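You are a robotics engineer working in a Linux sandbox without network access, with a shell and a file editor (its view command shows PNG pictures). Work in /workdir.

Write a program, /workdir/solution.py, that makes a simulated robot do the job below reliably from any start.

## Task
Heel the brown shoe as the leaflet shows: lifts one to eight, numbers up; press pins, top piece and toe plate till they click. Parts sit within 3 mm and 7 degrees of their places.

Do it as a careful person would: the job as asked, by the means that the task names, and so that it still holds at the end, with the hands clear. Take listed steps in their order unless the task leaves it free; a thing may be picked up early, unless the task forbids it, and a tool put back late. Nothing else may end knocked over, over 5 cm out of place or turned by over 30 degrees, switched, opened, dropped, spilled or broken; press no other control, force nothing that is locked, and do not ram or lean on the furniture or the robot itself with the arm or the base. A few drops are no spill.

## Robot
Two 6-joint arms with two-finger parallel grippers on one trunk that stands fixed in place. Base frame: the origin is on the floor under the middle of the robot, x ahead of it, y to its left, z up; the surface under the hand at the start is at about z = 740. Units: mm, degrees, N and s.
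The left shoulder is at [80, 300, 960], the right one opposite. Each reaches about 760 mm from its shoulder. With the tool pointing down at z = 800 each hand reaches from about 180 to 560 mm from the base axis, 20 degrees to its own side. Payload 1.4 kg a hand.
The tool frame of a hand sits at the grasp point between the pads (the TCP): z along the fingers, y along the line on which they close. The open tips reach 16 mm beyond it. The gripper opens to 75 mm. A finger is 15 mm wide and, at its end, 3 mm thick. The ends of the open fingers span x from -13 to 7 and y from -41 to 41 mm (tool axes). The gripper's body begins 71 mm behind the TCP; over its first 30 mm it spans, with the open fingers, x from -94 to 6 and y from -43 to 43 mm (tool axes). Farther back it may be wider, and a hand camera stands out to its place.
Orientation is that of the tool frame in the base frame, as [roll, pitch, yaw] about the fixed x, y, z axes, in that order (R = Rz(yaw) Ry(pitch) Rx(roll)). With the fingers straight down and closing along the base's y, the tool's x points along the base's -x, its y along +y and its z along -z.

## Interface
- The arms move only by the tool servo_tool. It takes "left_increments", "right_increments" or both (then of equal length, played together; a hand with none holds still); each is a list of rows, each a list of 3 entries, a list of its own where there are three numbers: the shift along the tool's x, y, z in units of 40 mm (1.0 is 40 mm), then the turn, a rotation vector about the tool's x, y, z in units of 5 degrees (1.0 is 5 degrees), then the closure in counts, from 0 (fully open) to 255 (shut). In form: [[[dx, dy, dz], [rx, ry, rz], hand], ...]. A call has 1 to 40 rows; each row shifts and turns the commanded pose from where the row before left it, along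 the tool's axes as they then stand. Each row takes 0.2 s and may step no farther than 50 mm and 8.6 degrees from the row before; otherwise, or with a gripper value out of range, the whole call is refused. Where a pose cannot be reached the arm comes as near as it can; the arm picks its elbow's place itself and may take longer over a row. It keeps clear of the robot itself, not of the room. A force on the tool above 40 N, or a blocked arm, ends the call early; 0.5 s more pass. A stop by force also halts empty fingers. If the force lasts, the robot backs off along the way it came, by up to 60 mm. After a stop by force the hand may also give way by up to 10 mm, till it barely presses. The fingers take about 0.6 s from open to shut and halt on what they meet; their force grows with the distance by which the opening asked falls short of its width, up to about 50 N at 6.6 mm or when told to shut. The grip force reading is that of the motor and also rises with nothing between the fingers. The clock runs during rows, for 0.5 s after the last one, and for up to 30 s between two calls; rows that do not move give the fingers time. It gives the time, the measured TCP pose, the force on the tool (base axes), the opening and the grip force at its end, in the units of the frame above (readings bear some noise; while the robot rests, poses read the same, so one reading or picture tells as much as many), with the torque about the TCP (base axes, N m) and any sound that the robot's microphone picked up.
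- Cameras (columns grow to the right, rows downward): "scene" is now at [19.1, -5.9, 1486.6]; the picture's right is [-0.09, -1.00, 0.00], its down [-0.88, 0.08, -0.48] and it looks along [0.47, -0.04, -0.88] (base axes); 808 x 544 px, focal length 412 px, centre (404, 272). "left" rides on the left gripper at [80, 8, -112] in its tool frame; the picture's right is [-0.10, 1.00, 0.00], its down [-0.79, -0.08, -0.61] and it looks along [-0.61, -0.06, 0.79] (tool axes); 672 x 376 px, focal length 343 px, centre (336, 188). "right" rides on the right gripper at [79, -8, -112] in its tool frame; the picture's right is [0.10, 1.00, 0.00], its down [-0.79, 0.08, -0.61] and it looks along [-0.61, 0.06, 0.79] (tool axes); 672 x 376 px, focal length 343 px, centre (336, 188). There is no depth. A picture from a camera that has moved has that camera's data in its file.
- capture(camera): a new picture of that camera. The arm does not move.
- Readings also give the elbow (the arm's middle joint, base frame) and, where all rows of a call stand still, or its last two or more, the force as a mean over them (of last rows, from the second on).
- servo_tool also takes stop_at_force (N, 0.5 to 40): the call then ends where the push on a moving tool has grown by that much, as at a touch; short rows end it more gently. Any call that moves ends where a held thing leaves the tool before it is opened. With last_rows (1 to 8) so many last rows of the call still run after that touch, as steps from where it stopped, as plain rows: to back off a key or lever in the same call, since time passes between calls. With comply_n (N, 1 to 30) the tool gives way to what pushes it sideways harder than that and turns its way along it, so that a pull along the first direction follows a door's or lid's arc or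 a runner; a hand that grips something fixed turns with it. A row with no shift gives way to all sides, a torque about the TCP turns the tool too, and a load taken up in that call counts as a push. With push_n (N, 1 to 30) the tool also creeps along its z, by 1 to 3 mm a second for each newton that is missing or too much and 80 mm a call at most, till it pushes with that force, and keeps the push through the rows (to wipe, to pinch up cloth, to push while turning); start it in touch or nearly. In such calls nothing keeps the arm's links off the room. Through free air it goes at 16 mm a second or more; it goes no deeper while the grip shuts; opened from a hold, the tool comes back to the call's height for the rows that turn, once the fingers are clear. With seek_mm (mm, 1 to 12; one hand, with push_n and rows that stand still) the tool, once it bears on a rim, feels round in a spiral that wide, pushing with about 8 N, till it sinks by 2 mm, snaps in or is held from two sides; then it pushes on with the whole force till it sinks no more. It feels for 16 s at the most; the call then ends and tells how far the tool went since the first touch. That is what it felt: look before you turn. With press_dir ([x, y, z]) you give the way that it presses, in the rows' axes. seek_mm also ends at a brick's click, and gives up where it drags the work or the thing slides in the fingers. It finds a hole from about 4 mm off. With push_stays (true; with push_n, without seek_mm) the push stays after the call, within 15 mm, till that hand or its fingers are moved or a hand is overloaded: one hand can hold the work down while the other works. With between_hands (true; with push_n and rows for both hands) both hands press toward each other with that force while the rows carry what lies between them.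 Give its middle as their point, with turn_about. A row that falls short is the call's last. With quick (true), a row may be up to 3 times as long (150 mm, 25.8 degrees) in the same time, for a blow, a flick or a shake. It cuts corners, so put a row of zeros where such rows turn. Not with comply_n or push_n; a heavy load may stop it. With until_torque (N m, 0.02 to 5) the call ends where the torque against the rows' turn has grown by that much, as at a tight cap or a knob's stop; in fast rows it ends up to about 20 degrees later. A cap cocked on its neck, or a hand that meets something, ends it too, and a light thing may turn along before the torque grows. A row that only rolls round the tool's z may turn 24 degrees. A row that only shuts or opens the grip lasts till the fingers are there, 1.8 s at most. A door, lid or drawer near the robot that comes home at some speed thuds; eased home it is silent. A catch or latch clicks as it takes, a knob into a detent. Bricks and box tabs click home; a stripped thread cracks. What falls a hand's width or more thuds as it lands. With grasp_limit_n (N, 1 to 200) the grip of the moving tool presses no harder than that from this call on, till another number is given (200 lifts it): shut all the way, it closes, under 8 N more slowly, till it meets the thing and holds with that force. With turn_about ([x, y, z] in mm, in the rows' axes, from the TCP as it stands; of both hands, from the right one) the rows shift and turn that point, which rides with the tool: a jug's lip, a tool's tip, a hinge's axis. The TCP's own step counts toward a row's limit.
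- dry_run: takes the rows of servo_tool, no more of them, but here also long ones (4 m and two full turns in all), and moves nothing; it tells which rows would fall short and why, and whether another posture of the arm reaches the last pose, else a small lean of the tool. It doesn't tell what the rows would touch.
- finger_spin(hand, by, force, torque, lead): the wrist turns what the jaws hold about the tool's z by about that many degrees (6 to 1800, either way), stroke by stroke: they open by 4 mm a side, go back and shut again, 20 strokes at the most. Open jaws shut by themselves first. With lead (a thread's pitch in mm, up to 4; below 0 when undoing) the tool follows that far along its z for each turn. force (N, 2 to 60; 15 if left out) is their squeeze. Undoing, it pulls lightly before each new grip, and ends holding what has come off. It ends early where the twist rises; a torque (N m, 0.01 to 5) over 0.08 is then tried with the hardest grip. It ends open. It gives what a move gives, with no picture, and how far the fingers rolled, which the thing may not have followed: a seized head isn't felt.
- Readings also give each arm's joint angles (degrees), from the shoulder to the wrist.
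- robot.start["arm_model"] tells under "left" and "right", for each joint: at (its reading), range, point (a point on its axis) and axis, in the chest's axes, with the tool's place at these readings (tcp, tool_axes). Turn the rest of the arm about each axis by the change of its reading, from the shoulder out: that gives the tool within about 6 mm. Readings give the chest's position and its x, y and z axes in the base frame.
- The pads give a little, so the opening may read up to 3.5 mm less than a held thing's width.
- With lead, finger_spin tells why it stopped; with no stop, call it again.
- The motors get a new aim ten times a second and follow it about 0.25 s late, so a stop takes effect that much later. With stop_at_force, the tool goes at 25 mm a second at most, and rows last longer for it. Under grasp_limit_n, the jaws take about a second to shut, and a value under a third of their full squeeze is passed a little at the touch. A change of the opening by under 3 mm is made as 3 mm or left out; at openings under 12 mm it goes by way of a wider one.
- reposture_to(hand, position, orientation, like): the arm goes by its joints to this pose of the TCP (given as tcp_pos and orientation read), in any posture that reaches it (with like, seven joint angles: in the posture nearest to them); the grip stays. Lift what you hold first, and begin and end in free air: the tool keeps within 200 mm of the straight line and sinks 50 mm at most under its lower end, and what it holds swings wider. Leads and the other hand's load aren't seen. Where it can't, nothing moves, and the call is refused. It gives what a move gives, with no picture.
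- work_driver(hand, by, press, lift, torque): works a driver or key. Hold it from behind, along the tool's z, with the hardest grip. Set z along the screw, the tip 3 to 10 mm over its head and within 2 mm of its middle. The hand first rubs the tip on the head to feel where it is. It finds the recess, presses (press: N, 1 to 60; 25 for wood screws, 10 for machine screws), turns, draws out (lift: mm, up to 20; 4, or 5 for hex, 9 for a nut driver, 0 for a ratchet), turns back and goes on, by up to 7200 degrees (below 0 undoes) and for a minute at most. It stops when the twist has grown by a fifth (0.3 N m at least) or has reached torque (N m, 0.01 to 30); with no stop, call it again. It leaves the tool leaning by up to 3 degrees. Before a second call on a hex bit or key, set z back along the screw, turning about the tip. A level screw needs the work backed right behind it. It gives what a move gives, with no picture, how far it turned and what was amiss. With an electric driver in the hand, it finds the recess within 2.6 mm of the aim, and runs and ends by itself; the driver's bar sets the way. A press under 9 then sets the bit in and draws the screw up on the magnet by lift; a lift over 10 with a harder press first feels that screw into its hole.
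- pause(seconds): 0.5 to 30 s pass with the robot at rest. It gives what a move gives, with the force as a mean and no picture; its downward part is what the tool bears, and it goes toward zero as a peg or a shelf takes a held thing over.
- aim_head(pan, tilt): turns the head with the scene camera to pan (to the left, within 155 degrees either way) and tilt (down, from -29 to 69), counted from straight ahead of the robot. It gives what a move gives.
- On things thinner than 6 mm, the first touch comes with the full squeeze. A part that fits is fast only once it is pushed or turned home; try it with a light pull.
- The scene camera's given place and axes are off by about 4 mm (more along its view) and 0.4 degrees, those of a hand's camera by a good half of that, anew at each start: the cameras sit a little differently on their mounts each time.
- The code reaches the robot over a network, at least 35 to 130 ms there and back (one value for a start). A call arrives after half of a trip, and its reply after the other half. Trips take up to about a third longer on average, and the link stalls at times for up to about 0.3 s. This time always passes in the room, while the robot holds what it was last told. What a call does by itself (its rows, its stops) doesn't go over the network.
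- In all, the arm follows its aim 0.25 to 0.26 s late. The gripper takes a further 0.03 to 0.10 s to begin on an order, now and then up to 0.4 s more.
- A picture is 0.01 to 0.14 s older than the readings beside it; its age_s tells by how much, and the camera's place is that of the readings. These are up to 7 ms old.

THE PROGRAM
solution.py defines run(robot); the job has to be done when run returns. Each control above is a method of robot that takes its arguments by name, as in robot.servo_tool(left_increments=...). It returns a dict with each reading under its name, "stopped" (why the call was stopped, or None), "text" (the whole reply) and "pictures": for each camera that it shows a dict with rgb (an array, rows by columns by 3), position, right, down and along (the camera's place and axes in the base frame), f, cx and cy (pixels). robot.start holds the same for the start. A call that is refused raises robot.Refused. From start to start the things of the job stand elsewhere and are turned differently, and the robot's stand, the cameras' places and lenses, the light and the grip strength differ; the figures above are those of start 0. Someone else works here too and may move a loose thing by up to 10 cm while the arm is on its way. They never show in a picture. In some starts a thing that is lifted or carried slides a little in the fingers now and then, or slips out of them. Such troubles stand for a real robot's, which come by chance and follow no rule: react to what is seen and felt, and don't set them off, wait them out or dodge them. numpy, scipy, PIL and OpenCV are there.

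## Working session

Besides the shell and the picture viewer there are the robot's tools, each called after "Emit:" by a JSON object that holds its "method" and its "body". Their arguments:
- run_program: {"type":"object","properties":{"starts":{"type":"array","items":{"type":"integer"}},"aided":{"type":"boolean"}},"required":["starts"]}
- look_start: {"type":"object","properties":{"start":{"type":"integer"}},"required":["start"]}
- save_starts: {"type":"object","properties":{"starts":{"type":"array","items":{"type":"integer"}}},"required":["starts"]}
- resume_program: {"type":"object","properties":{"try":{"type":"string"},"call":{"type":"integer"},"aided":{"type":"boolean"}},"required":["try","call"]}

Start 0 reads:
clock: 0.0
left_tcp_pos: [397.3, 300.8, 884.9]
left_orientation: [179.7, 0.3, 179.5]
left_force: [-0.2, -0.4, -0.4]
left_ft_torque: [-0.02, -0.01, 0.03]
left_opening: 75.0
left_finger_force: 0.0
left_joint angles: [0.1, 26.5, 0.0, 93.5, 59.6, 90.3, -0.4]
left_elbow: [197.8, 299.9, 1196.0]
right_tcp_pos: [398.6, -297.0, 885.0]
right_orientation: [179.6, 0.7, -179.3]
right_force: [0.0, 0.4, 0.0]
right_ft_torque: [-0.02, 0.03, 0.01]
right_opening: 75.0
right_finger_force: 0.0
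right_joint angles: [0.4, 26.5, 0.0, 93.5, 59.3, 89.6, -0.3]
right_elbow: [197.9, -299.1, 1195.9]
chest position: [-0.1, 0.1, 959.9]
chest axes: [[1.0, 0.0, 0.0], [0.0, 1.0, 0.0], [0.0, 0.0, 1.0]]
head pan, tilt: [-5.2, 61.6]
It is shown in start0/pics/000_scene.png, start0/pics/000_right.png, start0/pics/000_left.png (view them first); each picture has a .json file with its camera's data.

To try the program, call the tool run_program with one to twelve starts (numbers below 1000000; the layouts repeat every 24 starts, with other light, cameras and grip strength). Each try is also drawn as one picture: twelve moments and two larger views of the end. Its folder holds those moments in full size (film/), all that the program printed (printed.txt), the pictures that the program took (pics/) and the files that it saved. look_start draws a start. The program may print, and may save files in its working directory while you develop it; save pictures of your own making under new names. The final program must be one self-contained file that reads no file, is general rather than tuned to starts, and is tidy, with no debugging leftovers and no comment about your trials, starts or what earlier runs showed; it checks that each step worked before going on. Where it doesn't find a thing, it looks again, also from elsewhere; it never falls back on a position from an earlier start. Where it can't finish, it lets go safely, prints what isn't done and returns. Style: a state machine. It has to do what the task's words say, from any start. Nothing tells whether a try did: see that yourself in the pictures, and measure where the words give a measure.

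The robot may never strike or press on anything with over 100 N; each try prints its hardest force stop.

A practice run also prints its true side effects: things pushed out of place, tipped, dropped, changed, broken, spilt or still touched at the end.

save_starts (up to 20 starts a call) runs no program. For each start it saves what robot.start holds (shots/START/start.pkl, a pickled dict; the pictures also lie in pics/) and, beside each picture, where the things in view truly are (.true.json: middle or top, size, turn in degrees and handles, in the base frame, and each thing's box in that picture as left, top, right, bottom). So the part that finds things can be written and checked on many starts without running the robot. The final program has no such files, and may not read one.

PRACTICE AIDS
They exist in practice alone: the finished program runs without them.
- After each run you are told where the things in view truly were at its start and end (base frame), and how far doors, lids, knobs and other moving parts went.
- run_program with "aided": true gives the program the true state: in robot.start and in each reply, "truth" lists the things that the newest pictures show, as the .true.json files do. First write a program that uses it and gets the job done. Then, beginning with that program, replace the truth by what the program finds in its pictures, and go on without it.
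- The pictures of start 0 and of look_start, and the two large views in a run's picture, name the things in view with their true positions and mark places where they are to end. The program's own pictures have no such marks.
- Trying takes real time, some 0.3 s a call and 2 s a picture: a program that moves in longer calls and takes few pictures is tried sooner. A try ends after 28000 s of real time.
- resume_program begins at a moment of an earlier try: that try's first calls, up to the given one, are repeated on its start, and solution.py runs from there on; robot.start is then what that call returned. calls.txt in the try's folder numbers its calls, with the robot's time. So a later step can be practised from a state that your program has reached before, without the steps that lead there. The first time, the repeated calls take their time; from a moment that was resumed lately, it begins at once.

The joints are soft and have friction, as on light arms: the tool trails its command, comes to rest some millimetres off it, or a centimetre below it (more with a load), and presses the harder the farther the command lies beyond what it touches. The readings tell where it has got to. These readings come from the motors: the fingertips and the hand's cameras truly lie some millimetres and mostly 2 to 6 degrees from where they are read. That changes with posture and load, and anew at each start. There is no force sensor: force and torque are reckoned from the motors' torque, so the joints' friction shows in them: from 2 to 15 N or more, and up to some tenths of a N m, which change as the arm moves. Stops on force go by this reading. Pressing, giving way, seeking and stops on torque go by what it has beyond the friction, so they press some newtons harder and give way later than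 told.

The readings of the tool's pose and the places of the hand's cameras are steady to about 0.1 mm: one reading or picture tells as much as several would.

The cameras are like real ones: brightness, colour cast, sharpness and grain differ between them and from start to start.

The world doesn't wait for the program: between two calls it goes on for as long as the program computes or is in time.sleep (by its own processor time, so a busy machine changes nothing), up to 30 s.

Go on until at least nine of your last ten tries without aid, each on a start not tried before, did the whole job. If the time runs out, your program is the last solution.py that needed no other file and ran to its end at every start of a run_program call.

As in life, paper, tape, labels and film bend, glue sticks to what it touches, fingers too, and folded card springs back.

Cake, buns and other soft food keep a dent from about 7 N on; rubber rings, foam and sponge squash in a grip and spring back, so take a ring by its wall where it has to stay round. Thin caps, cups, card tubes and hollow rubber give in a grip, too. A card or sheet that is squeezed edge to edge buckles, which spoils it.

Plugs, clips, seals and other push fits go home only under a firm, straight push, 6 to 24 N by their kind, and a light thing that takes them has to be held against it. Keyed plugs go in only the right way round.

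```bash
cd /workdir && ls -laR . | head -50 && cat start0/pics/*.json; nproc; free -g; python3 -V
```

```text
.:
total 16
drwxr-xr-x  4 agent agent 4096 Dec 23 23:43 .
drwxr-xr-x 22 root  root  4096 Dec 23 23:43 ..
drwxr-xr-x  2 agent agent 4096 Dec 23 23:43 pics
drwxr-xr-x  3 agent agent 4096 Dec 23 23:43 start0

./pics:
total 8
drwxr-xr-x 2 agent agent 4096 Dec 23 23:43 .
drwxr-xr-x 4 agent agent 4096 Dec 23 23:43 ..

./start0:
total 12
drwxr-xr-x 3 agent agent 4096 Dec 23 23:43 .
drwxr-xr-x 4 agent agent 4096 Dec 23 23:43 ..
drwxr-xr-x 2 agent agent 4096 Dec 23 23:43 pics

./start0/pics:
total 1404
drwxr-xr-x 2 agent agent   4096 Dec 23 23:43 .
drwxr-xr-x 3 agent agent   4096 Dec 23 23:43 ..
-rw-r--r-- 1 agent agent    195 Jan  1  1970 000_left.json
-rw-r--r-- 1 agent agent 390270 Jan  1  1970 000_left.png
-rw-r--r-- 1 agent agent    194 Jan  1  1970 000_right.json
-rw-r--r-- 1 agent agent 336941 Jan  1  1970 000_right.png
-rw-r--r-- 1 agent agent    195 Jan  1  1970 000_scene.json
-rw-r--r-- 1 agent agent 680401 Jan  1  1970 000_scene.png
{"position": [317.1, 307.7, 998.1], "right": [0.1047, 0.9945, 0.0073], "down": [0.784, -0.0871, 0.6147], "along": [0.6119, -0.0587, -0.7888], "f": 343.1, "cx": 336.0, "cy": 188.0, "age_s": 0.034}{"position": [318.6, -307.4, 995.3], "right": [-0.1099, 0.9939, 0.0072], "down": [0.78, 0.0818, 0.6205], "along": [0.6161, 0.0738, -0.7842], "f": 343.1, "cx": 336.0, "cy": 188.0, "age_s": 0.026}{"position": [19.1, -5.9, 1486.6], "right": [-0.0903, -0.9959, 0.0], "down": [-0.8762, 0.0795, -0.4754], "along": [0.4734, -0.0429, -0.8798], "f": 412.3, "cx": 404.0, "cy": 272.0, "age_s": 0.047}2
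               total        used        free      shared  buff/cache   available
Mem:               3           0           3           0           0           3
Swap:              0           0           0
Python 3.13.15
```

View /workdir/start0/pics/000_scene.png

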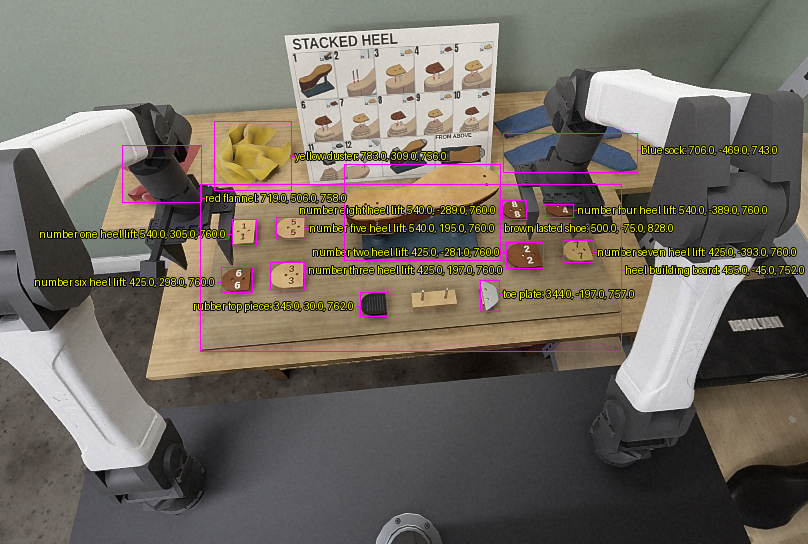

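View /workdir/start0/pics/000_right.png

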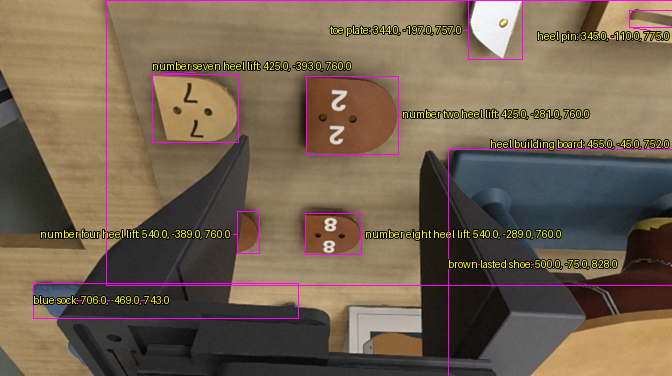

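View /workdir/start0/pics/000_left.png

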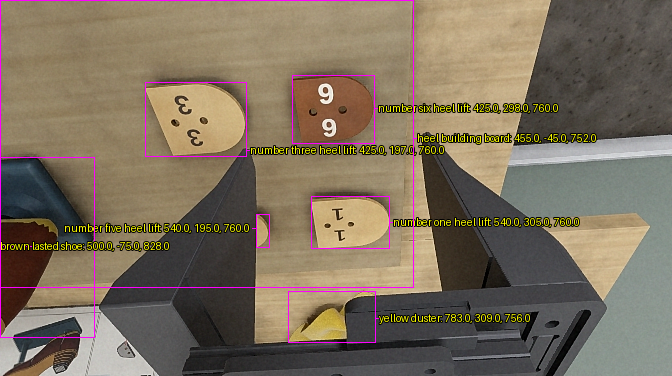

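Emit:
{"method": "save_starts", "body": {"starts": [0,1,2,3,4,5,6,7,8,9,10,11]}}

```text
shots/0: start.pkl, pics/000_scene.true.json, pics/000_right.true.json, pics/000_left.true.json
shots/1: start.pkl, pics/000_scene.true.json, pics/000_right.true.json, pics/000_left.true.json
shots/2: start.pkl, pics/000_scene.true.json, pics/000_right.true.json, pics/000_left.true.json
shots/3: start.pkl, pics/000_scene.true.json, pics/000_right.true.json, pics/000_left.true.json
shots/4: start.pkl, pics/000_scene.true.json, pics/000_right.true.json, pics/000_left.true.json
shots/5: start.pkl, pics/000_scene.true.json, pics/000_right.true.json, pics/000_left.true.json
shots/6: start.pkl, pics/000_scene.true.json, pics/000_right.true.json, pics/000_left.true.json
shots/7: start.pkl, pics/000_scene.true.json, pics/000_right.true.json, pics/000_left.true.json
shots/8: start.pkl, pics/000_scene.true.json, pics/000_right.true.json, pics/000_left.true.json
shots/9: start.pkl, pics/000_scene.true.json, pics/000_right.true.json, pics/000_left.true.json
shots/10: start.pkl, pics/000_scene.true.json, pics/000_right.true.json, pics/000_left.true.json
shots/11: start.pkl, pics/000_scene.true.json, pics/000_right.true.json, pics/000_left.true.json
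```

```bash
cd /workdir && ls -R shots/0 && cat shots/0/pics/000_scene.true.json && python3 -c "
import pickle
d=pickle.load(open('shots/0/start.pkl','rb'))
for k,v in d.items():
    if k!='pictures': print(k,repr(v))
print({k:{a:(b if a!='rgb' else b.shape) for a,b in v.items()} for k,v in d['pictures'].items()})
"; pip list 2>/dev/null; which gcc g++ cc
```

```text
shots/0:
pics
start.pkl

shots/0/pics:
000_left.json
000_left.png
000_left.true.json
000_right.json
000_right.png
000_right.true.json
000_scene.json
000_scene.png
000_scene.true.json
{"time_s": 0.0, "things": [{"name": "number one heel lift", "centre": [540.0, 305.0, 760.0], "size": [70.0, 60.0, 4.0], "yaw": -90.0, "tilt": 0, "foot_top_z": [758.0, 762.0], "box": [232, 219, 256, 245]}, {"name": "number two heel lift", "centre": [425.0, -281.0, 760.0], "size": [67.0, 58.0, 4.0], "yaw": -90.0, "tilt": 0, "foot_top_z": [758.0, 762.0], "box": [506, 242, 543, 268]}, {"name": "number three heel lift", "centre": [425.0, 197.0, 760.0], "size": [64.0, 56.0, 4.0], "yaw": -90.0, "tilt": 0, "foot_top_z": [758.0, 762.0], "box": [270, 262, 304, 289]}, {"name": "number four heel lift", "centre": [540.0, -389.0, 760.0], "size": [62.0, 54.0, 4.0], "yaw": -90.0, "tilt": 0, "foot_top_z": [758.0, 762.0], "box": [545, 204, 573, 217]}, {"name": "number five heel lift", "centre": [540.0, 195.0, 760.0], "size": [59.0, 52.0, 4.0], "yaw": -90.0, "tilt": 0, "foot_top_z": [758.0, 762.0], "box": [276, 217, 305, 239]}, {"name": "number six heel lift", "centre": [425.0, 298.0, 760.0], "size": [57.0, 50.0, 4.0], "yaw": -90.0, "tilt": 0, "foot_top_z": [758.0, 762.0], "box": [221, 267, 252, 292]}, {"name": "number seven heel lift", "centre": [425.0, -393.0, 760.0], "size": [54.0, 48.0, 4.0], "yaw": -90.0, "tilt": 0, "foot_top_z": [758.0, 762.0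], "box": [563, 240, 593, 262]}, {"name": "number eight heel lift", "centre": [540.0, -289.0, 760.0], "size": [52.0, 46.0, 4.0], "yaw": -90.0, "tilt": 0, "foot_top_z": [758.0, 762.0], "box": [502, 200, 526, 219]}, {"name": "heel pin", "centre": [345.0, -110.0, 775.0], "size": [5.0, 5.0, 51.0], "yaw": -90.0, "tilt": 0, "foot_top_z": [749.0, 800.0]}, {"name": "rubber top piece", "centre": [345.0, 30.0, 762.0], "size": [49.0, 44.0, 8.0], "yaw": -90.0, "tilt": 0, "foot_top_z": [758.0, 766.0], "box": [360, 292, 387, 316]}, {"name": "toe plate", "centre": [344.0, -197.0, 757.0], "size": [29.0, 66.0, 9.0], "yaw": -90.0, "tilt": 0, "foot_top_z": [753.0, 762.0], "box": [480, 280, 499, 311]}, {"name": "brown lasted shoe", "centre": [500.0, -75.0, 828.0], "size": [285.0, 100.0, 159.0], "yaw": -90.0, "tilt": 0, "foot_top_z": [749.0, 908.0], "box": [344, 164, 500, 260]}, {"name": "heel building board", "centre": [455.0, -45.0, 752.0], "size": [800.0, 330.0, 25.0], "yaw": -90.0, "tilt": 0, "foot_top_z": [740.0, 765.0], "box": [200, 184, 621, 351]}, {"name": "blue sock", "centre": [706.0, -469.0, 743.0], "corners": [[722.0, -305.0, 745.0], [664.0, -327.0, 748.0], [640.0, -606.0, 745.0], [691.0, -608.0, 745.0]], "top_z": 753.0, "own_corners": [[647.0, -611.0, 745.0], [777.0, -479.0, 744.0], [722.0, -305.0, 745.0], [664.0, -327.0, 748.0]], "lies_open": 1.0, "neck": [693.0, -489.0, 743.0], "box": [503, 133, 637, 172]}, {"name": "red flannel", "centre": [719.0, 506.0, 758.0], "corners": [[825.0, 431.0, 741.0], [807.0, 599.0, 754.0], [663.0, 558.0, 741.0], [672.0, 421.0, 749.0]], "top_z": 792.0, "own_corners": [[663.0, 558.0, 741.0], [694.0, 451.0, 741.0], [825.0, 431.0, 741.0], [774.0, 617.0, 741.0]], "lies_open": 0.35, "box": [122, 145, 201, 202]}, {"name": "yellow duster", "centre": [783.0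, 309.0, 756.0], "corners": [[884.0, 357.0, 741.0], [777.0, 392.0, 742.0], [671.0, 314.0, 741.0], [781.0, 204.0, 760.0]], "top_z": 789.0, "own_corners": [[884.0, 357.0, 741.0], [858.0, 244.0, 741.0], [793.0, 209.0, 771.0], [671.0, 314.0, 741.0]], "lies_open": 0.36, "box": [214, 121, 291, 190]}]}stopped None
text 'clock: 0.0\nleft_tcp_pos: [397.3, 300.8, 884.9]\nleft_orientation: [179.7, 0.3, 179.5]\nleft_force: [-0.2, -0.4, -0.4]\nleft_ft_torque: [-0.02, -0.01, 0.03]\nleft_opening: 75.0\nleft_finger_force: 0.0\nleft_joint angles: [0.1, 26.5, 0.0, 93.5, 59.6, 90.3, -0.4]\nleft_elbow: [197.8, 299.9, 1196.0]\nright_tcp_pos: [398.6, -297.0, 885.0]\nright_orientation: [179.6, 0.7, -179.3]\nright_force: [0.0, 0.4, 0.0]\nright_ft_torque: [-0.02, 0.03, 0.01]\nright_opening: 75.0\nright_finger_force: 0.0\nright_joint angles: [0.4, 26.5, 0.0, 93.5, 59.3, 89.6, -0.3]\nright_elbow: [197.9, -299.1, 1195.9]\nchest position: [-0.1, 0.1, 959.9]\nchest axes: [[1.0, 0.0, 0.0], [0.0, 1.0, 0.0], [0.0, 0.0, 1.0]]\nhead pan, tilt: [-5.2, 61.6]'
clock 0.0
left_tcp_pos [397.3, 300.8, 884.9]
left_orientation [179.7, 0.3, 179.5]
left_force [-0.2, -0.4, -0.4]
left_ft_torque [-0.02, -0.01, 0.03]
left_opening 75.0
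left_finger_force 0.0
left_joint angles [0.1, 26.5, 0.0, 93.5, 59.6, 90.3, -0.4]
left_elbow [197.8, 299.9, 1196.0]
right_tcp_pos [398.6, -297.0, 885.0]
right_orientation [179.6, 0.7, -179.3]
right_force [0.0, 0.4, 0.0]
right_ft_torque [-0.02, 0.03, 0.01]
right_opening 75.0
right_finger_force 0.0
right_joint angles [0.4, 26.5, 0.0, 93.5, 59.3, 89.6, -0.3]
right_elbow [197.9, -299.1, 1195.9]
chest position [-0.1, 0.1, 959.9]
chest axes [[1.0, 0.0, 0.0], [0.0, 1.0, 0.0], [0.0, 0.0, 1.0]]
head pan, tilt [-5.2, 61.6]
arm_model {'left': {'at': [0.07, 26.51, 0.0, 93.52, 59.63, 90.33, -0.4], 'range': [[-148.0, 173.0], [-88.0, 118.0], [0.0, 0.0], [2.0, 175.0], [-88.0, 88.0], [2.0, 178.0], [-118.0, 118.0]], 'point': [[60.0, 300.0, -40.9], [80.0, 300.0, 0.0], [80.0, 300.0, 0.0], [197.8, 299.8, 236.2], [440.0, 299.5, 165.6], [479.9, 299.5, 91.8], [440.6, 299.7, 56.3]], 'axis': [[0.0, 0.0, -1.0], [0.0012, 1.0, 0.0], [0.0, 0.0, 0.0], [0.0012, 1.0, 0.0], [0.0012, 1.0, 0.0], [1.0, -0.0012, 0.0059], [-0.0059, -0.0057, 1.0]], 'slides': [False, False, False, False, False, False, False], 'tcp': [397.4, 300.8, -75.0], 'tool_axes': [[-1.0, 0.0082, -0.0059], [0.0082, 1.0, 0.0057], [0.0059, 0.0057, -1.0]]}, 'right': {'at': [0.36, 26.5, 0.0, 93.49, 59.35, 89.6, -0.31], 'range': [[-148.0, 173.0], [-88.0, 118.0], [0.0, 0.0], [2.0, 175.0], [-88.0, 88.0], [2.0, 178.0], [-118.0, 118.0]], 'point': [[60.0, -300.0, -40.9], [80.0, -299.8, 0.0], [80.0, -299.8, 0.0], [197.8, -299.1, 236.3], [440.0, -297.6, 165.8], [480.3, -297.4, 92.2], [441.3, -297.4, 56.5]], 'axis': [[0.0, 0.0, 1.0], [-0.0063, 1.0, 0.0], [0.0, 0.0, 0.0], [-0.0063, 1.0, 0.0], [-0.0063, 1.0, 0.0], [-0.9999, -0.0063, -0.0116], [0.0116, 0.0071, -0.9999]], 'slides': [False, False, False, False, False, False, False], 'tcp': [398.8, -296.9, -75.0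], 'tool_axes': [[-0.9999, -0.0116, -0.0117], [-0.0117, 0.9999, 0.007], [0.0116, 0.0071, -0.9999]]}}
{'scene': {'position': array([  19.1,   -5.9, 1486.6]), 'right': array([-0.0903, -0.9959,  0.    ]), 'down': array([-0.8762,  0.0795, -0.4754]), 'along': array([ 0.4734, -0.0429, -0.8798]), 'f': 412.3, 'cx': 404.0, 'cy': 272.0, 'age_s': 0.047, 'rgb': (544, 808, 3)}, 'right': {'position': array([ 318.6, -307.4,  995.3]), 'right': array([-0.1099,  0.9939,  0.0072]), 'down': array([0.78  , 0.0818, 0.6205]), 'along': array([ 0.6161,  0.0738, -0.7842]), 'f': 343.1, 'cx': 336.0, 'cy': 188.0, 'age_s': 0.026, 'rgb': (376, 672, 3)}, 'left': {'position': array([317.1, 307.7, 998.1]), 'right': array([0.1047, 0.9945, 0.0073]), 'down': array([ 0.784 , -0.0871,  0.6147]), 'along': array([ 0.6119, -0.0587, -0.7888]), 'f': 343.1, 'cx': 336.0, 'cy': 188.0, 'age_s': 0.034, 'rgb': (376, 672, 3)}}which: no gcc in (/usr/local/sbin:/usr/local/bin:/usr/sbin:/usr/bin:/sbin:/bin)
which: no g++ in (/usr/local/sbin:/usr/local/bin:/usr/sbin:/usr/bin:/sbin:/bin)
which: no cc in (/usr/local/sbin:/usr/local/bin:/usr/sbin:/usr/bin:/sbin:/bin)
```

```bash
cd /workdir && mkdir -p v && python3 -c "
import cv2,scipy,numpy;print(cv2.__version__,scipy.__version__,numpy.__version__)
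import json
for s in range(12):
    print('start',s)
    T={}
    for c in ['scene','left','right']:
      for t in json.load(open(f'shots/{s}/pics/000_{c}.true.json'))['things']:
        T[t['name'],tuple(t['centre'])]=t
    for t in T.values():
        if 'size' in t: print('  ',t['name'],t['centre'],t['size'],t['yaw'],t.get('tilt'),t.get('foot_top_z'))
im=cv2.imread('shots/0/pics/000_scene.png')
cv2.imwrite('v/a.png',cv2.resize(im[10:200,270:520],None,fx=5,fy=5,interpolation=cv2.INTER_CUBIC))
cv2.imwrite('v/b.png',cv2.resize(im[150:360,190:630],None,fx=3.5,fy=3.5,interpolation=cv2.INTER_CUBIC))
"
```

```text
4.12.0 1.16.1 2.3.5
start 0
   number one heel lift [540.0, 305.0, 760.0] [70.0, 60.0, 4.0] -90.0 0 [758.0, 762.0]
   number two heel lift [425.0, -281.0, 760.0] [67.0, 58.0, 4.0] -90.0 0 [758.0, 762.0]
   number three heel lift [425.0, 197.0, 760.0] [64.0, 56.0, 4.0] -90.0 0 [758.0, 762.0]
   number four heel lift [540.0, -389.0, 760.0] [62.0, 54.0, 4.0] -90.0 0 [758.0, 762.0]
   number five heel lift [540.0, 195.0, 760.0] [59.0, 52.0, 4.0] -90.0 0 [758.0, 762.0]
   number six heel lift [425.0, 298.0, 760.0] [57.0, 50.0, 4.0] -90.0 0 [758.0, 762.0]
   number seven heel lift [425.0, -393.0, 760.0] [54.0, 48.0, 4.0] -90.0 0 [758.0, 762.0]
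   number eight heel lift [540.0, -289.0, 760.0] [52.0, 46.0, 4.0] -90.0 0 [758.0, 762.0]
   heel pin [345.0, -110.0, 775.0] [5.0, 5.0, 51.0] -90.0 0 [749.0, 800.0]
   rubber top piece [345.0, 30.0, 762.0] [49.0, 44.0, 8.0] -90.0 0 [758.0, 766.0]
   toe plate [344.0, -197.0, 757.0] [29.0, 66.0, 9.0] -90.0 0 [753.0, 762.0]
   brown lasted shoe [500.0, -75.0, 828.0] [285.0, 100.0, 159.0] -90.0 0 [749.0, 908.0]
   heel building board [455.0, -45.0, 752.0] [800.0, 330.0, 25.0] -90.0 0 [740.0, 765.0]
start 1
   number one heel lift [490.0, 405.0, 760.0] [70.0, 60.0, 4.0] -90.0 0 [758.0, 762.0]
   number two heel lift [375.0, -181.0, 760.0] [67.0, 58.0, 4.0] -90.0 0 [758.0, 762.0]
   number three heel lift [375.0, 297.0, 760.0] [64.0, 56.0, 4.0] -90.0 0 [758.0, 762.0]
   number four heel lift [490.0, -289.0, 760.0] [62.0, 54.0, 4.0] -90.0 0 [758.0, 762.0]
   number five heel lift [490.0, 295.0, 760.0] [59.0, 52.0, 4.0] -90.0 0 [758.0, 762.0]
   number six heel lift [375.0, 398.0, 760.0] [57.0, 50.0, 4.0] -90.0 0 [758.0, 762.0]
   number seven heel lift [375.0, -293.0, 760.0] [54.0, 48.0, 4.0] -90.0 0 [758.0, 762.0]
   number eight heel lift [490.0, -189.0, 760.0] [52.0, 46.0, 4.0] -90.0 0 [758.0, 762.0]
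   rubber top piece [295.0, 130.0, 762.0] [49.0, 44.0, 8.0] -90.0 0 [758.0, 766.0]
   brown lasted shoe [450.0, 25.0, 828.0] [285.0, 100.0, 159.0] -90.0 0 [749.0, 908.0]
   heel building board [405.0, 55.0, 752.0] [800.0, 330.0, 25.0] -90.0 0 [740.0, 765.0]
   right-foot sandal sole [505.0, 260.0, 524.0] [107.0, 200.0, 30.0] 90.0 0 [509.0, 539.0]
   right-foot cork footbed [505.0, 392.0, 514.0] [106.0, 200.0, 10.0] 90.0 0 [509.0, 519.0]
start 2
   number one heel lift [590.0, 405.0, 760.0] [70.0, 60.0, 4.0] -90.0 0 [758.0, 762.0]
   number two heel lift [475.0, -181.0, 760.0] [67.0, 58.0, 4.0] -90.0 0 [758.0, 762.0]
   number three heel lift [475.0, 297.0, 760.0] [64.0, 56.0, 4.0] -90.0 0 [758.0, 762.0]
   number four heel lift [590.0, -289.0, 760.0] [62.0, 54.0, 4.0] -90.0 0 [758.0, 762.0]
   number five heel lift [590.0, 295.0, 760.0] [59.0, 52.0, 4.0] -90.0 0 [758.0, 762.0]
   number six heel lift [475.0, 398.0, 760.0] [57.0, 50.0, 4.0] -90.0 0 [758.0, 762.0]
   number seven heel lift [475.0, -293.0, 760.0] [54.0, 48.0, 4.0] -90.0 0 [758.0, 762.0]
   number eight heel lift [590.0, -189.0, 760.0] [52.0, 46.0, 4.0] -90.0 0 [758.0, 762.0]
   rubber top piece [395.0, 130.0, 762.0] [49.0, 44.0, 8.0] -90.0 0 [758.0, 766.0]
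   toe plate [394.0, -97.0, 757.0] [29.0, 66.0, 9.0] -90.0 0 [753.0, 762.0]
   heel building board [505.0, 55.0, 752.0] [800.0, 330.0, 25.0] -90.0 0 [740.0, 765.0]
   brown lasted shoe [550.0, 25.0, 828.0] [285.0, 100.0, 159.0] -90.0 0 [749.0, 908.0]
   box lid [310.0, -648.0, 668.0] [319.0, 199.0, 36.0] -90.0 0 [650.0, 685.0]
   right-foot sandal sole [605.0, 260.0, 524.0] [107.0, 200.0, 30.0] 90.0 0 [509.0, 539.0]
   right-foot cork footbed [605.0, 392.0, 514.0] [106.0, 200.0, 10.0] 90.0 0 [509.0, 519.0]
start 3
   number one heel lift [590.0, 355.0, 760.0] [70.0, 60.0, 4.0] -90.0 0 [758.0, 762.0]
   number two heel lift [475.0, -231.0, 760.0] [67.0, 58.0, 4.0] -90.0 0 [758.0, 762.0]
   number three heel lift [475.0, 247.0, 760.0] [64.0, 56.0, 4.0] -90.0 0 [758.0, 762.0]
   number four heel lift [590.0, -339.0, 760.0] [62.0, 54.0, 4.0] -90.0 0 [758.0, 762.0]
   number five heel lift [590.0, 245.0, 760.0] [59.0, 52.0, 4.0] -90.0 0 [758.0, 762.0]
   number six heel lift [475.0, 348.0, 760.0] [57.0, 50.0, 4.0] -90.0 0 [758.0, 762.0]
   number seven heel lift [475.0, -343.0, 760.0] [54.0, 48.0, 4.0] -90.0 0 [758.0, 762.0]
   number eight heel lift [590.0, -239.0, 760.0] [52.0, 46.0, 4.0] -90.0 0 [758.0, 762.0]
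   rubber top piece [395.0, 80.0, 762.0] [49.0, 44.0, 8.0] -90.0 0 [758.0, 766.0]
   toe plate [394.0, -147.0, 757.0] [29.0, 66.0, 9.0] -90.0 0 [753.0, 762.0]
   brown lasted shoe [550.0, -25.0, 828.0] [285.0, 100.0, 159.0] -90.0 0 [749.0, 908.0]
   heel building board [505.0, 5.0, 752.0] [800.0, 330.0, 25.0] -90.0 0 [740.0, 765.0]
   right-foot cork footbed [605.0, 342.0, 514.0] [106.0, 200.0, 10.0] 90.0 0 [509.0, 519.0]
start 4
   number one heel lift [590.0, 305.0, 760.0] [70.0, 60.0, 4.0] -90.0 0 [758.0, 762.0]
   number two heel lift [475.0, -281.0, 760.0] [67.0, 58.0, 4.0] -90.0 0 [758.0, 762.0]
   number three heel lift [475.0, 197.0, 760.0] [64.0, 56.0, 4.0] -90.0 0 [758.0, 762.0]
   number four heel lift [590.0, -389.0, 760.0] [62.0, 54.0, 4.0] -90.0 0 [758.0, 762.0]
   number five heel lift [590.0, 195.0, 760.0] [59.0, 52.0, 4.0] -90.0 0 [758.0, 762.0]
   number six heel lift [475.0, 298.0, 760.0] [57.0, 50.0, 4.0] -90.0 0 [758.0, 762.0]
   number seven heel lift [475.0, -393.0, 760.0] [54.0, 48.0, 4.0] -90.0 0 [758.0, 762.0]
   number eight heel lift [590.0, -289.0, 760.0] [52.0, 46.0, 4.0] -90.0 0 [758.0, 762.0]
   heel pin [395.0, -110.0, 775.0] [5.0, 5.0, 51.0] -90.0 0 [749.0, 800.0]
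   rubber top piece [395.0, 30.0, 762.0] [49.0, 44.0, 8.0] -90.0 0 [758.0, 766.0]
   toe plate [394.0, -197.0, 757.0] [29.0, 66.0, 9.0] -90.0 0 [753.0, 762.0]
   brown lasted shoe [550.0, -75.0, 828.0] [285.0, 100.0, 159.0] -90.0 0 [749.0, 908.0]
   heel building board [505.0, -45.0, 752.0] [800.0, 330.0, 25.0] -90.0 0 [740.0, 765.0]
   right-foot cork footbed [605.0, 292.0, 514.0] [106.0, 200.0, 10.0] 90.0 0 [509.0, 519.0]
start 5
   number one heel lift [590.0, 355.0, 760.0] [70.0, 60.0, 4.0] -90.0 0 [758.0, 762.0]
   number two heel lift [475.0, -231.0, 760.0] [67.0, 58.0, 4.0] -90.0 0 [758.0, 762.0]
   number three heel lift [475.0, 247.0, 760.0] [64.0, 56.0, 4.0] -90.0 0 [758.0, 762.0]
   number four heel lift [590.0, -339.0, 760.0] [62.0, 54.0, 4.0] -90.0 0 [758.0, 762.0]
   number five heel lift [590.0, 245.0, 760.0] [59.0, 52.0, 4.0] -90.0 0 [758.0, 762.0]
   number six heel lift [475.0, 348.0, 760.0] [57.0, 50.0, 4.0] -90.0 0 [758.0, 762.0]
   number seven heel lift [475.0, -343.0, 760.0] [54.0, 48.0, 4.0] -90.0 0 [758.0, 762.0]
   number eight heel lift [590.0, -239.0, 760.0] [52.0, 46.0, 4.0] -90.0 0 [758.0, 762.0]
   rubber top piece [395.0, 80.0, 762.0] [49.0, 44.0, 8.0] -90.0 0 [758.0, 766.0]
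   toe plate [394.0, -147.0, 757.0] [29.0, 66.0, 9.0] -90.0 0 [753.0, 762.0]
   brown lasted shoe [550.0, -25.0, 828.0] [285.0, 100.0, 159.0] -90.0 0 [749.0, 908.0]
   heel building board [505.0, 5.0, 752.0] [800.0, 330.0, 25.0] -90.0 0 [740.0, 765.0]
   right-foot cork footbed [605.0, 342.0, 514.0] [106.0, 200.0, 10.0] 90.0 0 [509.0, 519.0]
   right-foot sandal sole [605.0, 210.0, 524.0] [107.0, 200.0, 30.0] 90.0 0 [509.0, 539.0]
start 6
   number one heel lift [540.0, 405.0, 760.0] [70.0, 60.0, 4.0] -90.0 0 [758.0, 762.0]
   number two heel lift [425.0, -181.0, 760.0] [67.0, 58.0, 4.0] -90.0 0 [758.0, 762.0]
   number three heel lift [425.0, 297.0, 760.0] [64.0, 56.0, 4.0] -90.0 0 [758.0, 762.0]
   number four heel lift [540.0, -289.0, 760.0] [62.0, 54.0, 4.0] -90.0 0 [758.0, 762.0]
   number five heel lift [540.0, 295.0, 760.0] [59.0, 52.0, 4.0] -90.0 0 [758.0, 762.0]
   number six heel lift [425.0, 398.0, 760.0] [57.0, 50.0, 4.0] -90.0 0 [758.0, 762.0]
   number seven heel lift [425.0, -293.0, 760.0] [54.0, 48.0, 4.0] -90.0 0 [758.0, 762.0]
   number eight heel lift [540.0, -189.0, 760.0] [52.0, 46.0, 4.0] -90.0 0 [758.0, 762.0]
   rubber top piece [345.0, 130.0, 762.0] [49.0, 44.0, 8.0] -90.0 0 [758.0, 766.0]
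   toe plate [344.0, -97.0, 757.0] [29.0, 66.0, 9.0] -90.0 0 [753.0, 762.0]
   heel building board [455.0, 55.0, 752.0] [800.0, 330.0, 25.0] -90.0 0 [740.0, 765.0]
   brown lasted shoe [500.0, 25.0, 828.0] [285.0, 100.0, 159.0] -90.0 0 [749.0, 908.0]
   right-foot sandal sole [555.0, 260.0, 524.0] [107.0, 200.0, 30.0] 90.0 0 [509.0, 539.0]
   right-foot cork footbed [555.0, 392.0, 514.0] [106.0, 200.0, 10.0] 90.0 0 [509.0, 519.0]
start 7
   number one heel lift [590.0, 355.0, 760.0] [70.0, 60.0, 4.0] -90.0 0 [758.0, 762.0]
   number two heel lift [475.0, -231.0, 760.0] [67.0, 58.0, 4.0] -90.0 0 [758.0, 762.0]
   number three heel lift [475.0, 247.0, 760.0] [64.0, 56.0, 4.0] -90.0 0 [758.0, 762.0]
   number four heel lift [590.0, -339.0, 760.0] [62.0, 54.0, 4.0] -90.0 0 [758.0, 762.0]
   number five heel lift [590.0, 245.0, 760.0] [59.0, 52.0, 4.0] -90.0 0 [758.0, 762.0]
   number six heel lift [475.0, 348.0, 760.0] [57.0, 50.0, 4.0] -90.0 0 [758.0, 762.0]
   number seven heel lift [475.0, -343.0, 760.0] [54.0, 48.0, 4.0] -90.0 0 [758.0, 762.0]
   number eight heel lift [590.0, -239.0, 760.0] [52.0, 46.0, 4.0] -90.0 0 [758.0, 762.0]
   rubber top piece [395.0, 80.0, 762.0] [49.0, 44.0, 8.0] -90.0 0 [758.0, 766.0]
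   toe plate [394.0, -147.0, 757.0] [29.0, 66.0, 9.0] -90.0 0 [753.0, 762.0]
   brown lasted shoe [550.0, -25.0, 828.0] [285.0, 100.0, 159.0] -90.0 0 [749.0, 908.0]
   heel building board [505.0, 5.0, 752.0] [800.0, 330.0, 25.0] -90.0 0 [740.0, 765.0]
   right-foot cork footbed [605.0, 342.0, 514.0] [106.0, 200.0, 10.0] 90.0 0 [509.0, 519.0]
start 8
   number one heel lift [490.0, 405.0, 760.0] [70.0, 60.0, 4.0] -90.0 0 [758.0, 762.0]
   number two heel lift [375.0, -181.0, 760.0] [67.0, 58.0, 4.0] -90.0 0 [758.0, 762.0]
   number three heel lift [375.0, 297.0, 760.0] [64.0, 56.0, 4.0] -90.0 0 [758.0, 762.0]
   number four heel lift [490.0, -289.0, 760.0] [62.0, 54.0, 4.0] -90.0 0 [758.0, 762.0]
   number five heel lift [490.0, 295.0, 760.0] [59.0, 52.0, 4.0] -90.0 0 [758.0, 762.0]
   number six heel lift [375.0, 398.0, 760.0] [57.0, 50.0, 4.0] -90.0 0 [758.0, 762.0]
   number seven heel lift [375.0, -293.0, 760.0] [54.0, 48.0, 4.0] -90.0 0 [758.0, 762.0]
   number eight heel lift [490.0, -189.0, 760.0] [52.0, 46.0, 4.0] -90.0 0 [758.0, 762.0]
   rubber top piece [295.0, 130.0, 762.0] [49.0, 44.0, 8.0] -90.0 0 [758.0, 766.0]
   toe plate [294.0, -97.0, 757.0] [29.0, 66.0, 9.0] -90.0 0 [753.0, 762.0]
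   brown lasted shoe [450.0, 25.0, 828.0] [285.0, 100.0, 159.0] -90.0 0 [749.0, 908.0]
   heel building board [405.0, 55.0, 752.0] [800.0, 330.0, 25.0] -90.0 0 [740.0, 765.0]
   heel leaflet [720.0, 34.0, 873.0] [420.0, 193.0, 265.0] -92.0 0 [740.0, 1005.0]
start 9
   number one heel lift [540.0, 405.0, 760.0] [70.0, 60.0, 4.0] -90.0 0 [758.0, 762.0]
   number two heel lift [425.0, -181.0, 760.0] [67.0, 58.0, 4.0] -90.0 0 [758.0, 762.0]
   number three heel lift [425.0, 297.0, 760.0] [64.0, 56.0, 4.0] -90.0 0 [758.0, 762.0]
   number four heel lift [540.0, -289.0, 760.0] [62.0, 54.0, 4.0] -90.0 0 [758.0, 762.0]
   number five heel lift [540.0, 295.0, 760.0] [59.0, 52.0, 4.0] -90.0 0 [758.0, 762.0]
   number six heel lift [425.0, 398.0, 760.0] [57.0, 50.0, 4.0] -90.0 0 [758.0, 762.0]
   number seven heel lift [425.0, -293.0, 760.0] [54.0, 48.0, 4.0] -90.0 0 [758.0, 762.0]
   number eight heel lift [540.0, -189.0, 760.0] [52.0, 46.0, 4.0] -90.0 0 [758.0, 762.0]
   rubber top piece [345.0, 130.0, 762.0] [49.0, 44.0, 8.0] -90.0 0 [758.0, 766.0]
   toe plate [344.0, -97.0, 757.0] [29.0, 66.0, 9.0] -90.0 0 [753.0, 762.0]
   heel building board [455.0, 55.0, 752.0] [800.0, 330.0, 25.0] -90.0 0 [740.0, 765.0]
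   brown lasted shoe [500.0, 25.0, 828.0] [285.0, 100.0, 159.0] -90.0 0 [749.0, 908.0]
start 10
   number one heel lift [540.0, 255.0, 760.0] [70.0, 60.0, 4.0] -90.0 0 [758.0, 762.0]
   number two heel lift [425.0, -331.0, 760.0] [67.0, 58.0, 4.0] -90.0 0 [758.0, 762.0]
   number three heel lift [425.0, 147.0, 760.0] [64.0, 56.0, 4.0] -90.0 0 [758.0, 762.0]
   number four heel lift [540.0, -439.0, 760.0] [62.0, 54.0, 4.0] -90.0 0 [758.0, 762.0]
   number five heel lift [540.0, 145.0, 760.0] [59.0, 52.0, 4.0] -90.0 0 [758.0, 762.0]
   number six heel lift [425.0, 248.0, 760.0] [57.0, 50.0, 4.0] -90.0 0 [758.0, 762.0]
   number seven heel lift [425.0, -443.0, 760.0] [54.0, 48.0, 4.0] -90.0 0 [758.0, 762.0]
   number eight heel lift [540.0, -339.0, 760.0] [52.0, 46.0, 4.0] -90.0 0 [758.0, 762.0]
   heel pin [345.0, -115.0, 775.0] [5.0, 5.0, 51.0] -90.0 0 [749.0, 800.0]
   heel pin [345.0, -160.0, 775.0] [5.0, 5.0, 51.0] -90.0 0 [749.0, 800.0]
   toe plate [344.0, -247.0, 757.0] [29.0, 66.0, 9.0] -90.0 0 [753.0, 762.0]
   brown lasted shoe [500.0, -125.0, 828.0] [285.0, 100.0, 159.0] -90.0 0 [749.0, 908.0]
   heel building board [455.0, -95.0, 752.0] [800.0, 330.0, 25.0] -90.0 0 [740.0, 765.0]
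   right-foot cork footbed [555.0, 242.0, 514.0] [106.0, 200.0, 10.0] 90.0 0 [509.0, 519.0]
start 11
   number one heel lift [540.0, 455.0, 760.0] [70.0, 60.0, 4.0] -90.0 0 [758.0, 762.0]
   number two heel lift [425.0, -131.0, 760.0] [67.0, 58.0, 4.0] -90.0 0 [758.0, 762.0]
   number three heel lift [425.0, 347.0, 760.0] [64.0, 56.0, 4.0] -90.0 0 [758.0, 762.0]
   number four heel lift [540.0, -239.0, 760.0] [62.0, 54.0, 4.0] -90.0 0 [758.0, 762.0]
   number five heel lift [540.0, 345.0, 760.0] [59.0, 52.0, 4.0] -90.0 0 [758.0, 762.0]
   number six heel lift [425.0, 448.0, 760.0] [57.0, 50.0, 4.0] -90.0 0 [758.0, 762.0]
   number seven heel lift [425.0, -243.0, 760.0] [54.0, 48.0, 4.0] -90.0 0 [758.0, 762.0]
   number eight heel lift [540.0, -139.0, 760.0] [52.0, 46.0, 4.0] -90.0 0 [758.0, 762.0]
   rubber top piece [345.0, 180.0, 762.0] [49.0, 44.0, 8.0] -90.0 0 [758.0, 766.0]
   brown lasted shoe [500.0, 75.0, 828.0] [285.0, 100.0, 159.0] -90.0 0 [749.0, 908.0]
   heel building board [455.0, 105.0, 752.0] [800.0, 330.0, 25.0] -90.0 0 [740.0, 765.0]
   right-foot sandal sole [555.0, 310.0, 524.0] [107.0, 200.0, 30.0] 90.0 0 [509.0, 539.0]
   left-foot cork footbed [555.0, -232.0, 514.0] [106.0, 200.0, 10.0] 90.0 0 [509.0, 519.0]
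   right-foot cork footbed [555.0, 442.0, 514.0] [106.0, 200.0, 10.0] 90.0 0 [509.0, 519.0]
```

View /workdir/v/a.png

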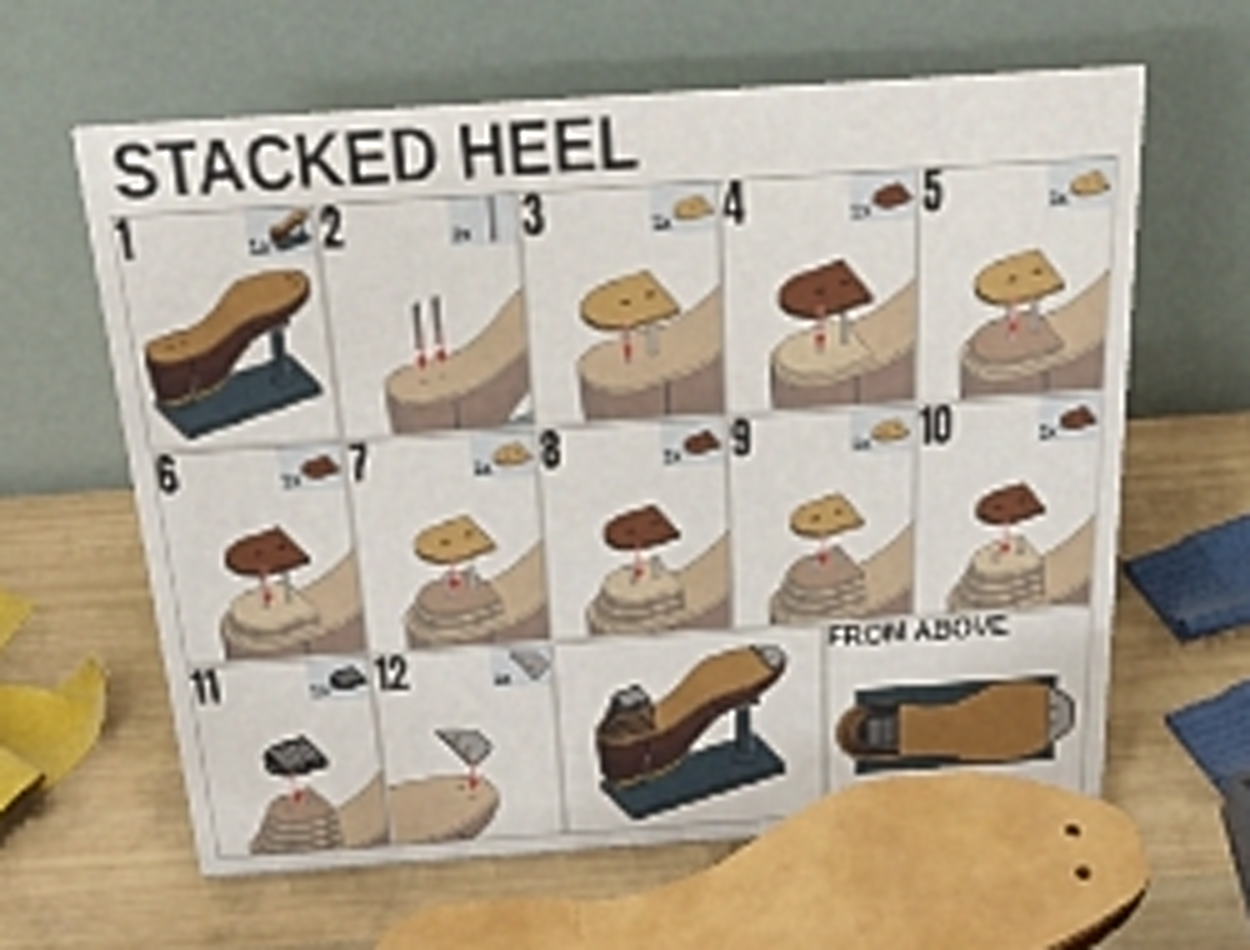

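View /workdir/v/b.png

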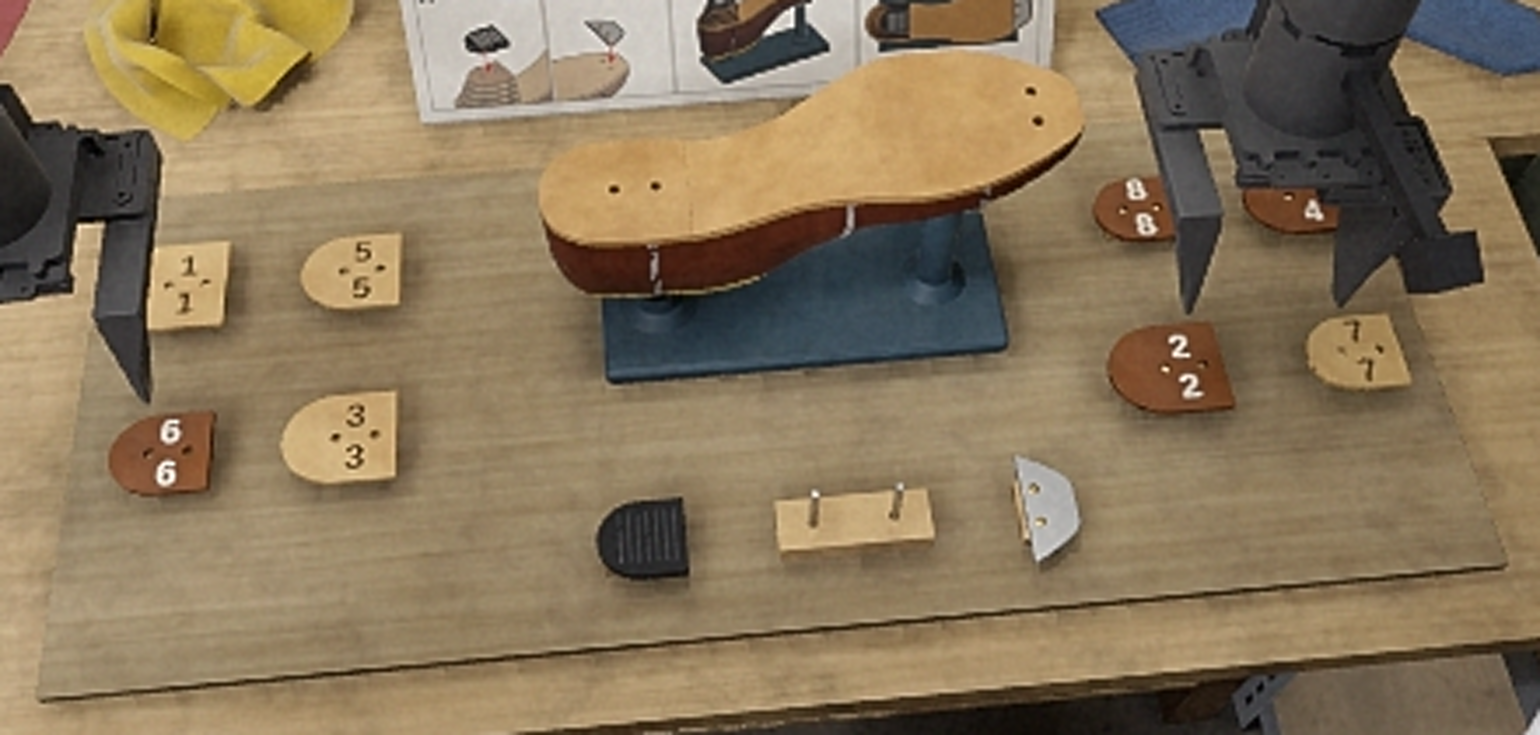

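Emit:
{"method": "save_starts", "body": {"starts": [12,13,14,15,16,17,18,19,20,21,22,23,24,25,26,27,28,29,30,31]}}

```text
shots/12: start.pkl, pics/000_scene.true.json, pics/000_right.true.json, pics/000_left.true.json
shots/13: start.pkl, pics/000_scene.true.json, pics/000_right.true.json, pics/000_left.true.json
shots/14: start.pkl, pics/000_scene.true.json, pics/000_right.true.json, pics/000_left.true.json
shots/15: start.pkl, pics/000_scene.true.json, pics/000_right.true.json, pics/000_left.true.json
shots/16: start.pkl, pics/000_scene.true.json, pics/000_right.true.json, pics/000_left.true.json
shots/17: start.pkl, pics/000_scene.true.json, pics/000_right.true.json, pics/000_left.true.json
shots/18: start.pkl, pics/000_scene.true.json, pics/000_right.true.json, pics/000_left.true.json
shots/19: start.pkl, pics/000_scene.true.json, pics/000_right.true.json, pics/000_left.true.json
shots/20: start.pkl, pics/000_scene.true.json, pics/000_right.true.json, pics/000_left.true.json
shots/21: start.pkl, pics/000_scene.true.json, pics/000_right.true.json, pics/000_left.true.json
shots/22: start.pkl, pics/000_scene.true.json, pics/000_right.true.json, pics/000_left.true.json
shots/23: start.pkl, pics/000_scene.true.json, pics/000_right.true.json, pics/000_left.true.json
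shots/24: start.pkl, pics/000_scene.true.json, pics/000_right.true.json, pics/000_left.true.json
shots/25: start.pkl, pics/000_scene.true.json, pics/000_right.true.json, pics/000_left.true.json
shots/26: start.pkl, pics/000_scene.true.json, pics/000_right.true.json, pics/000_left.true.json
shots/27: start.pkl, pics/000_scene.true.json, pics/000_right.true.json, pics/000_left.true.json
shots/28: start.pkl, pics/000_scene.true.json, pics/000_right.true.json, pics/000_left.true.json
shots/29: start.pkl, pics/000_scene.true.json, pics/000_right.true.json, pics/000_left.true.json
shots/30: start.pkl, pics/000_scene.true.json, pics/000_right.true.json, pics/000_left.true.json
shots/31: start.pkl, pics/000_scene.true.json, pics/000_right.true.json, pics/000_left.true.json
```

```bash
cd /workdir && python3 -c "
import cv2,numpy as np,pickle
import json
ims=[]
for s in range(32):
    T={}
    for c in ['scene','left','right']:
      for t in json.load(open(f'shots/{s}/pics/000_{c}.true.json'))['things']:
        T[t['name'],tuple(t['centre'])]=t
    d=pickle.load(open(f'shots/{s}/start.pkl','rb'))
    b=[t for t in T.values() if 'board' in t['name'] and 'heel' in t['name']][0]
    print(s,b['centre'],b['yaw'],d['left_tcp_pos'],d['head pan, tilt'],[round(d['pictures'][c]['f']) for c in ['scene','left','right']],d['chest position'])
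    print('    ',[(t['name'].split()[1][:5],)+tuple(int(x) for x in (np.array(t['centre'])-b['centre'])[:2])+(int(t['yaw']),) for t in T.values() if 'size' in t and t['centre'][2]>740 and 'board' not in t['name']])
    ims.append(cv2.resize(cv2.imread(f'shots/{s}/pics/000_scene.png'),None,fx=.6,fy=.6,interpolation=cv2.INTER_AREA))
for k in range(2):
  cv2.imwrite(f'v/m{k}.png',np.vstack([np.hstack(ims[k*12+i*3:k*12+i*3+3]) for i in range(4)]))
"
```

```text
0 [455.0, -45.0, 752.0] -90.0 [397.3, 300.8, 884.9] [-5.2, 61.6] [412, 343, 343] [-0.1, 0.1, 959.9]
     [('one', 85, 350, -90), ('two', -30, -236, -90), ('three', -30, 242, -90), ('four', 85, -344, -90), ('five', 85, 240, -90), ('six', -30, 343, -90), ('seven', -30, -348, -90), ('eight', 85, -244, -90), ('pin', -110, -65, -90), ('top', -110, 75, -90), ('plate', -111, -152, -90), ('laste', 45, -30, -90)]Traceback (most recent call last):
  File "<string>", line 12, in <module>
    print(s,b['centre'],b['yaw'],d['left_tcp_pos'],d['head pan, tilt'],[round(d['pictures'][c]['f']) for c in ['scene','left','right']],d['chest position'])
                                                   ~^^^^^^^^^^^^^^^^^^
KeyError: 'head pan, tilt'
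```

View /workdir/v/m0.png

```text
The path /workdir/v/m0.png does not exist. Please provide a valid path.
```

View /workdir/v/m1.png

```text
The path /workdir/v/m1.png does not exist. Please provide a valid path.
```

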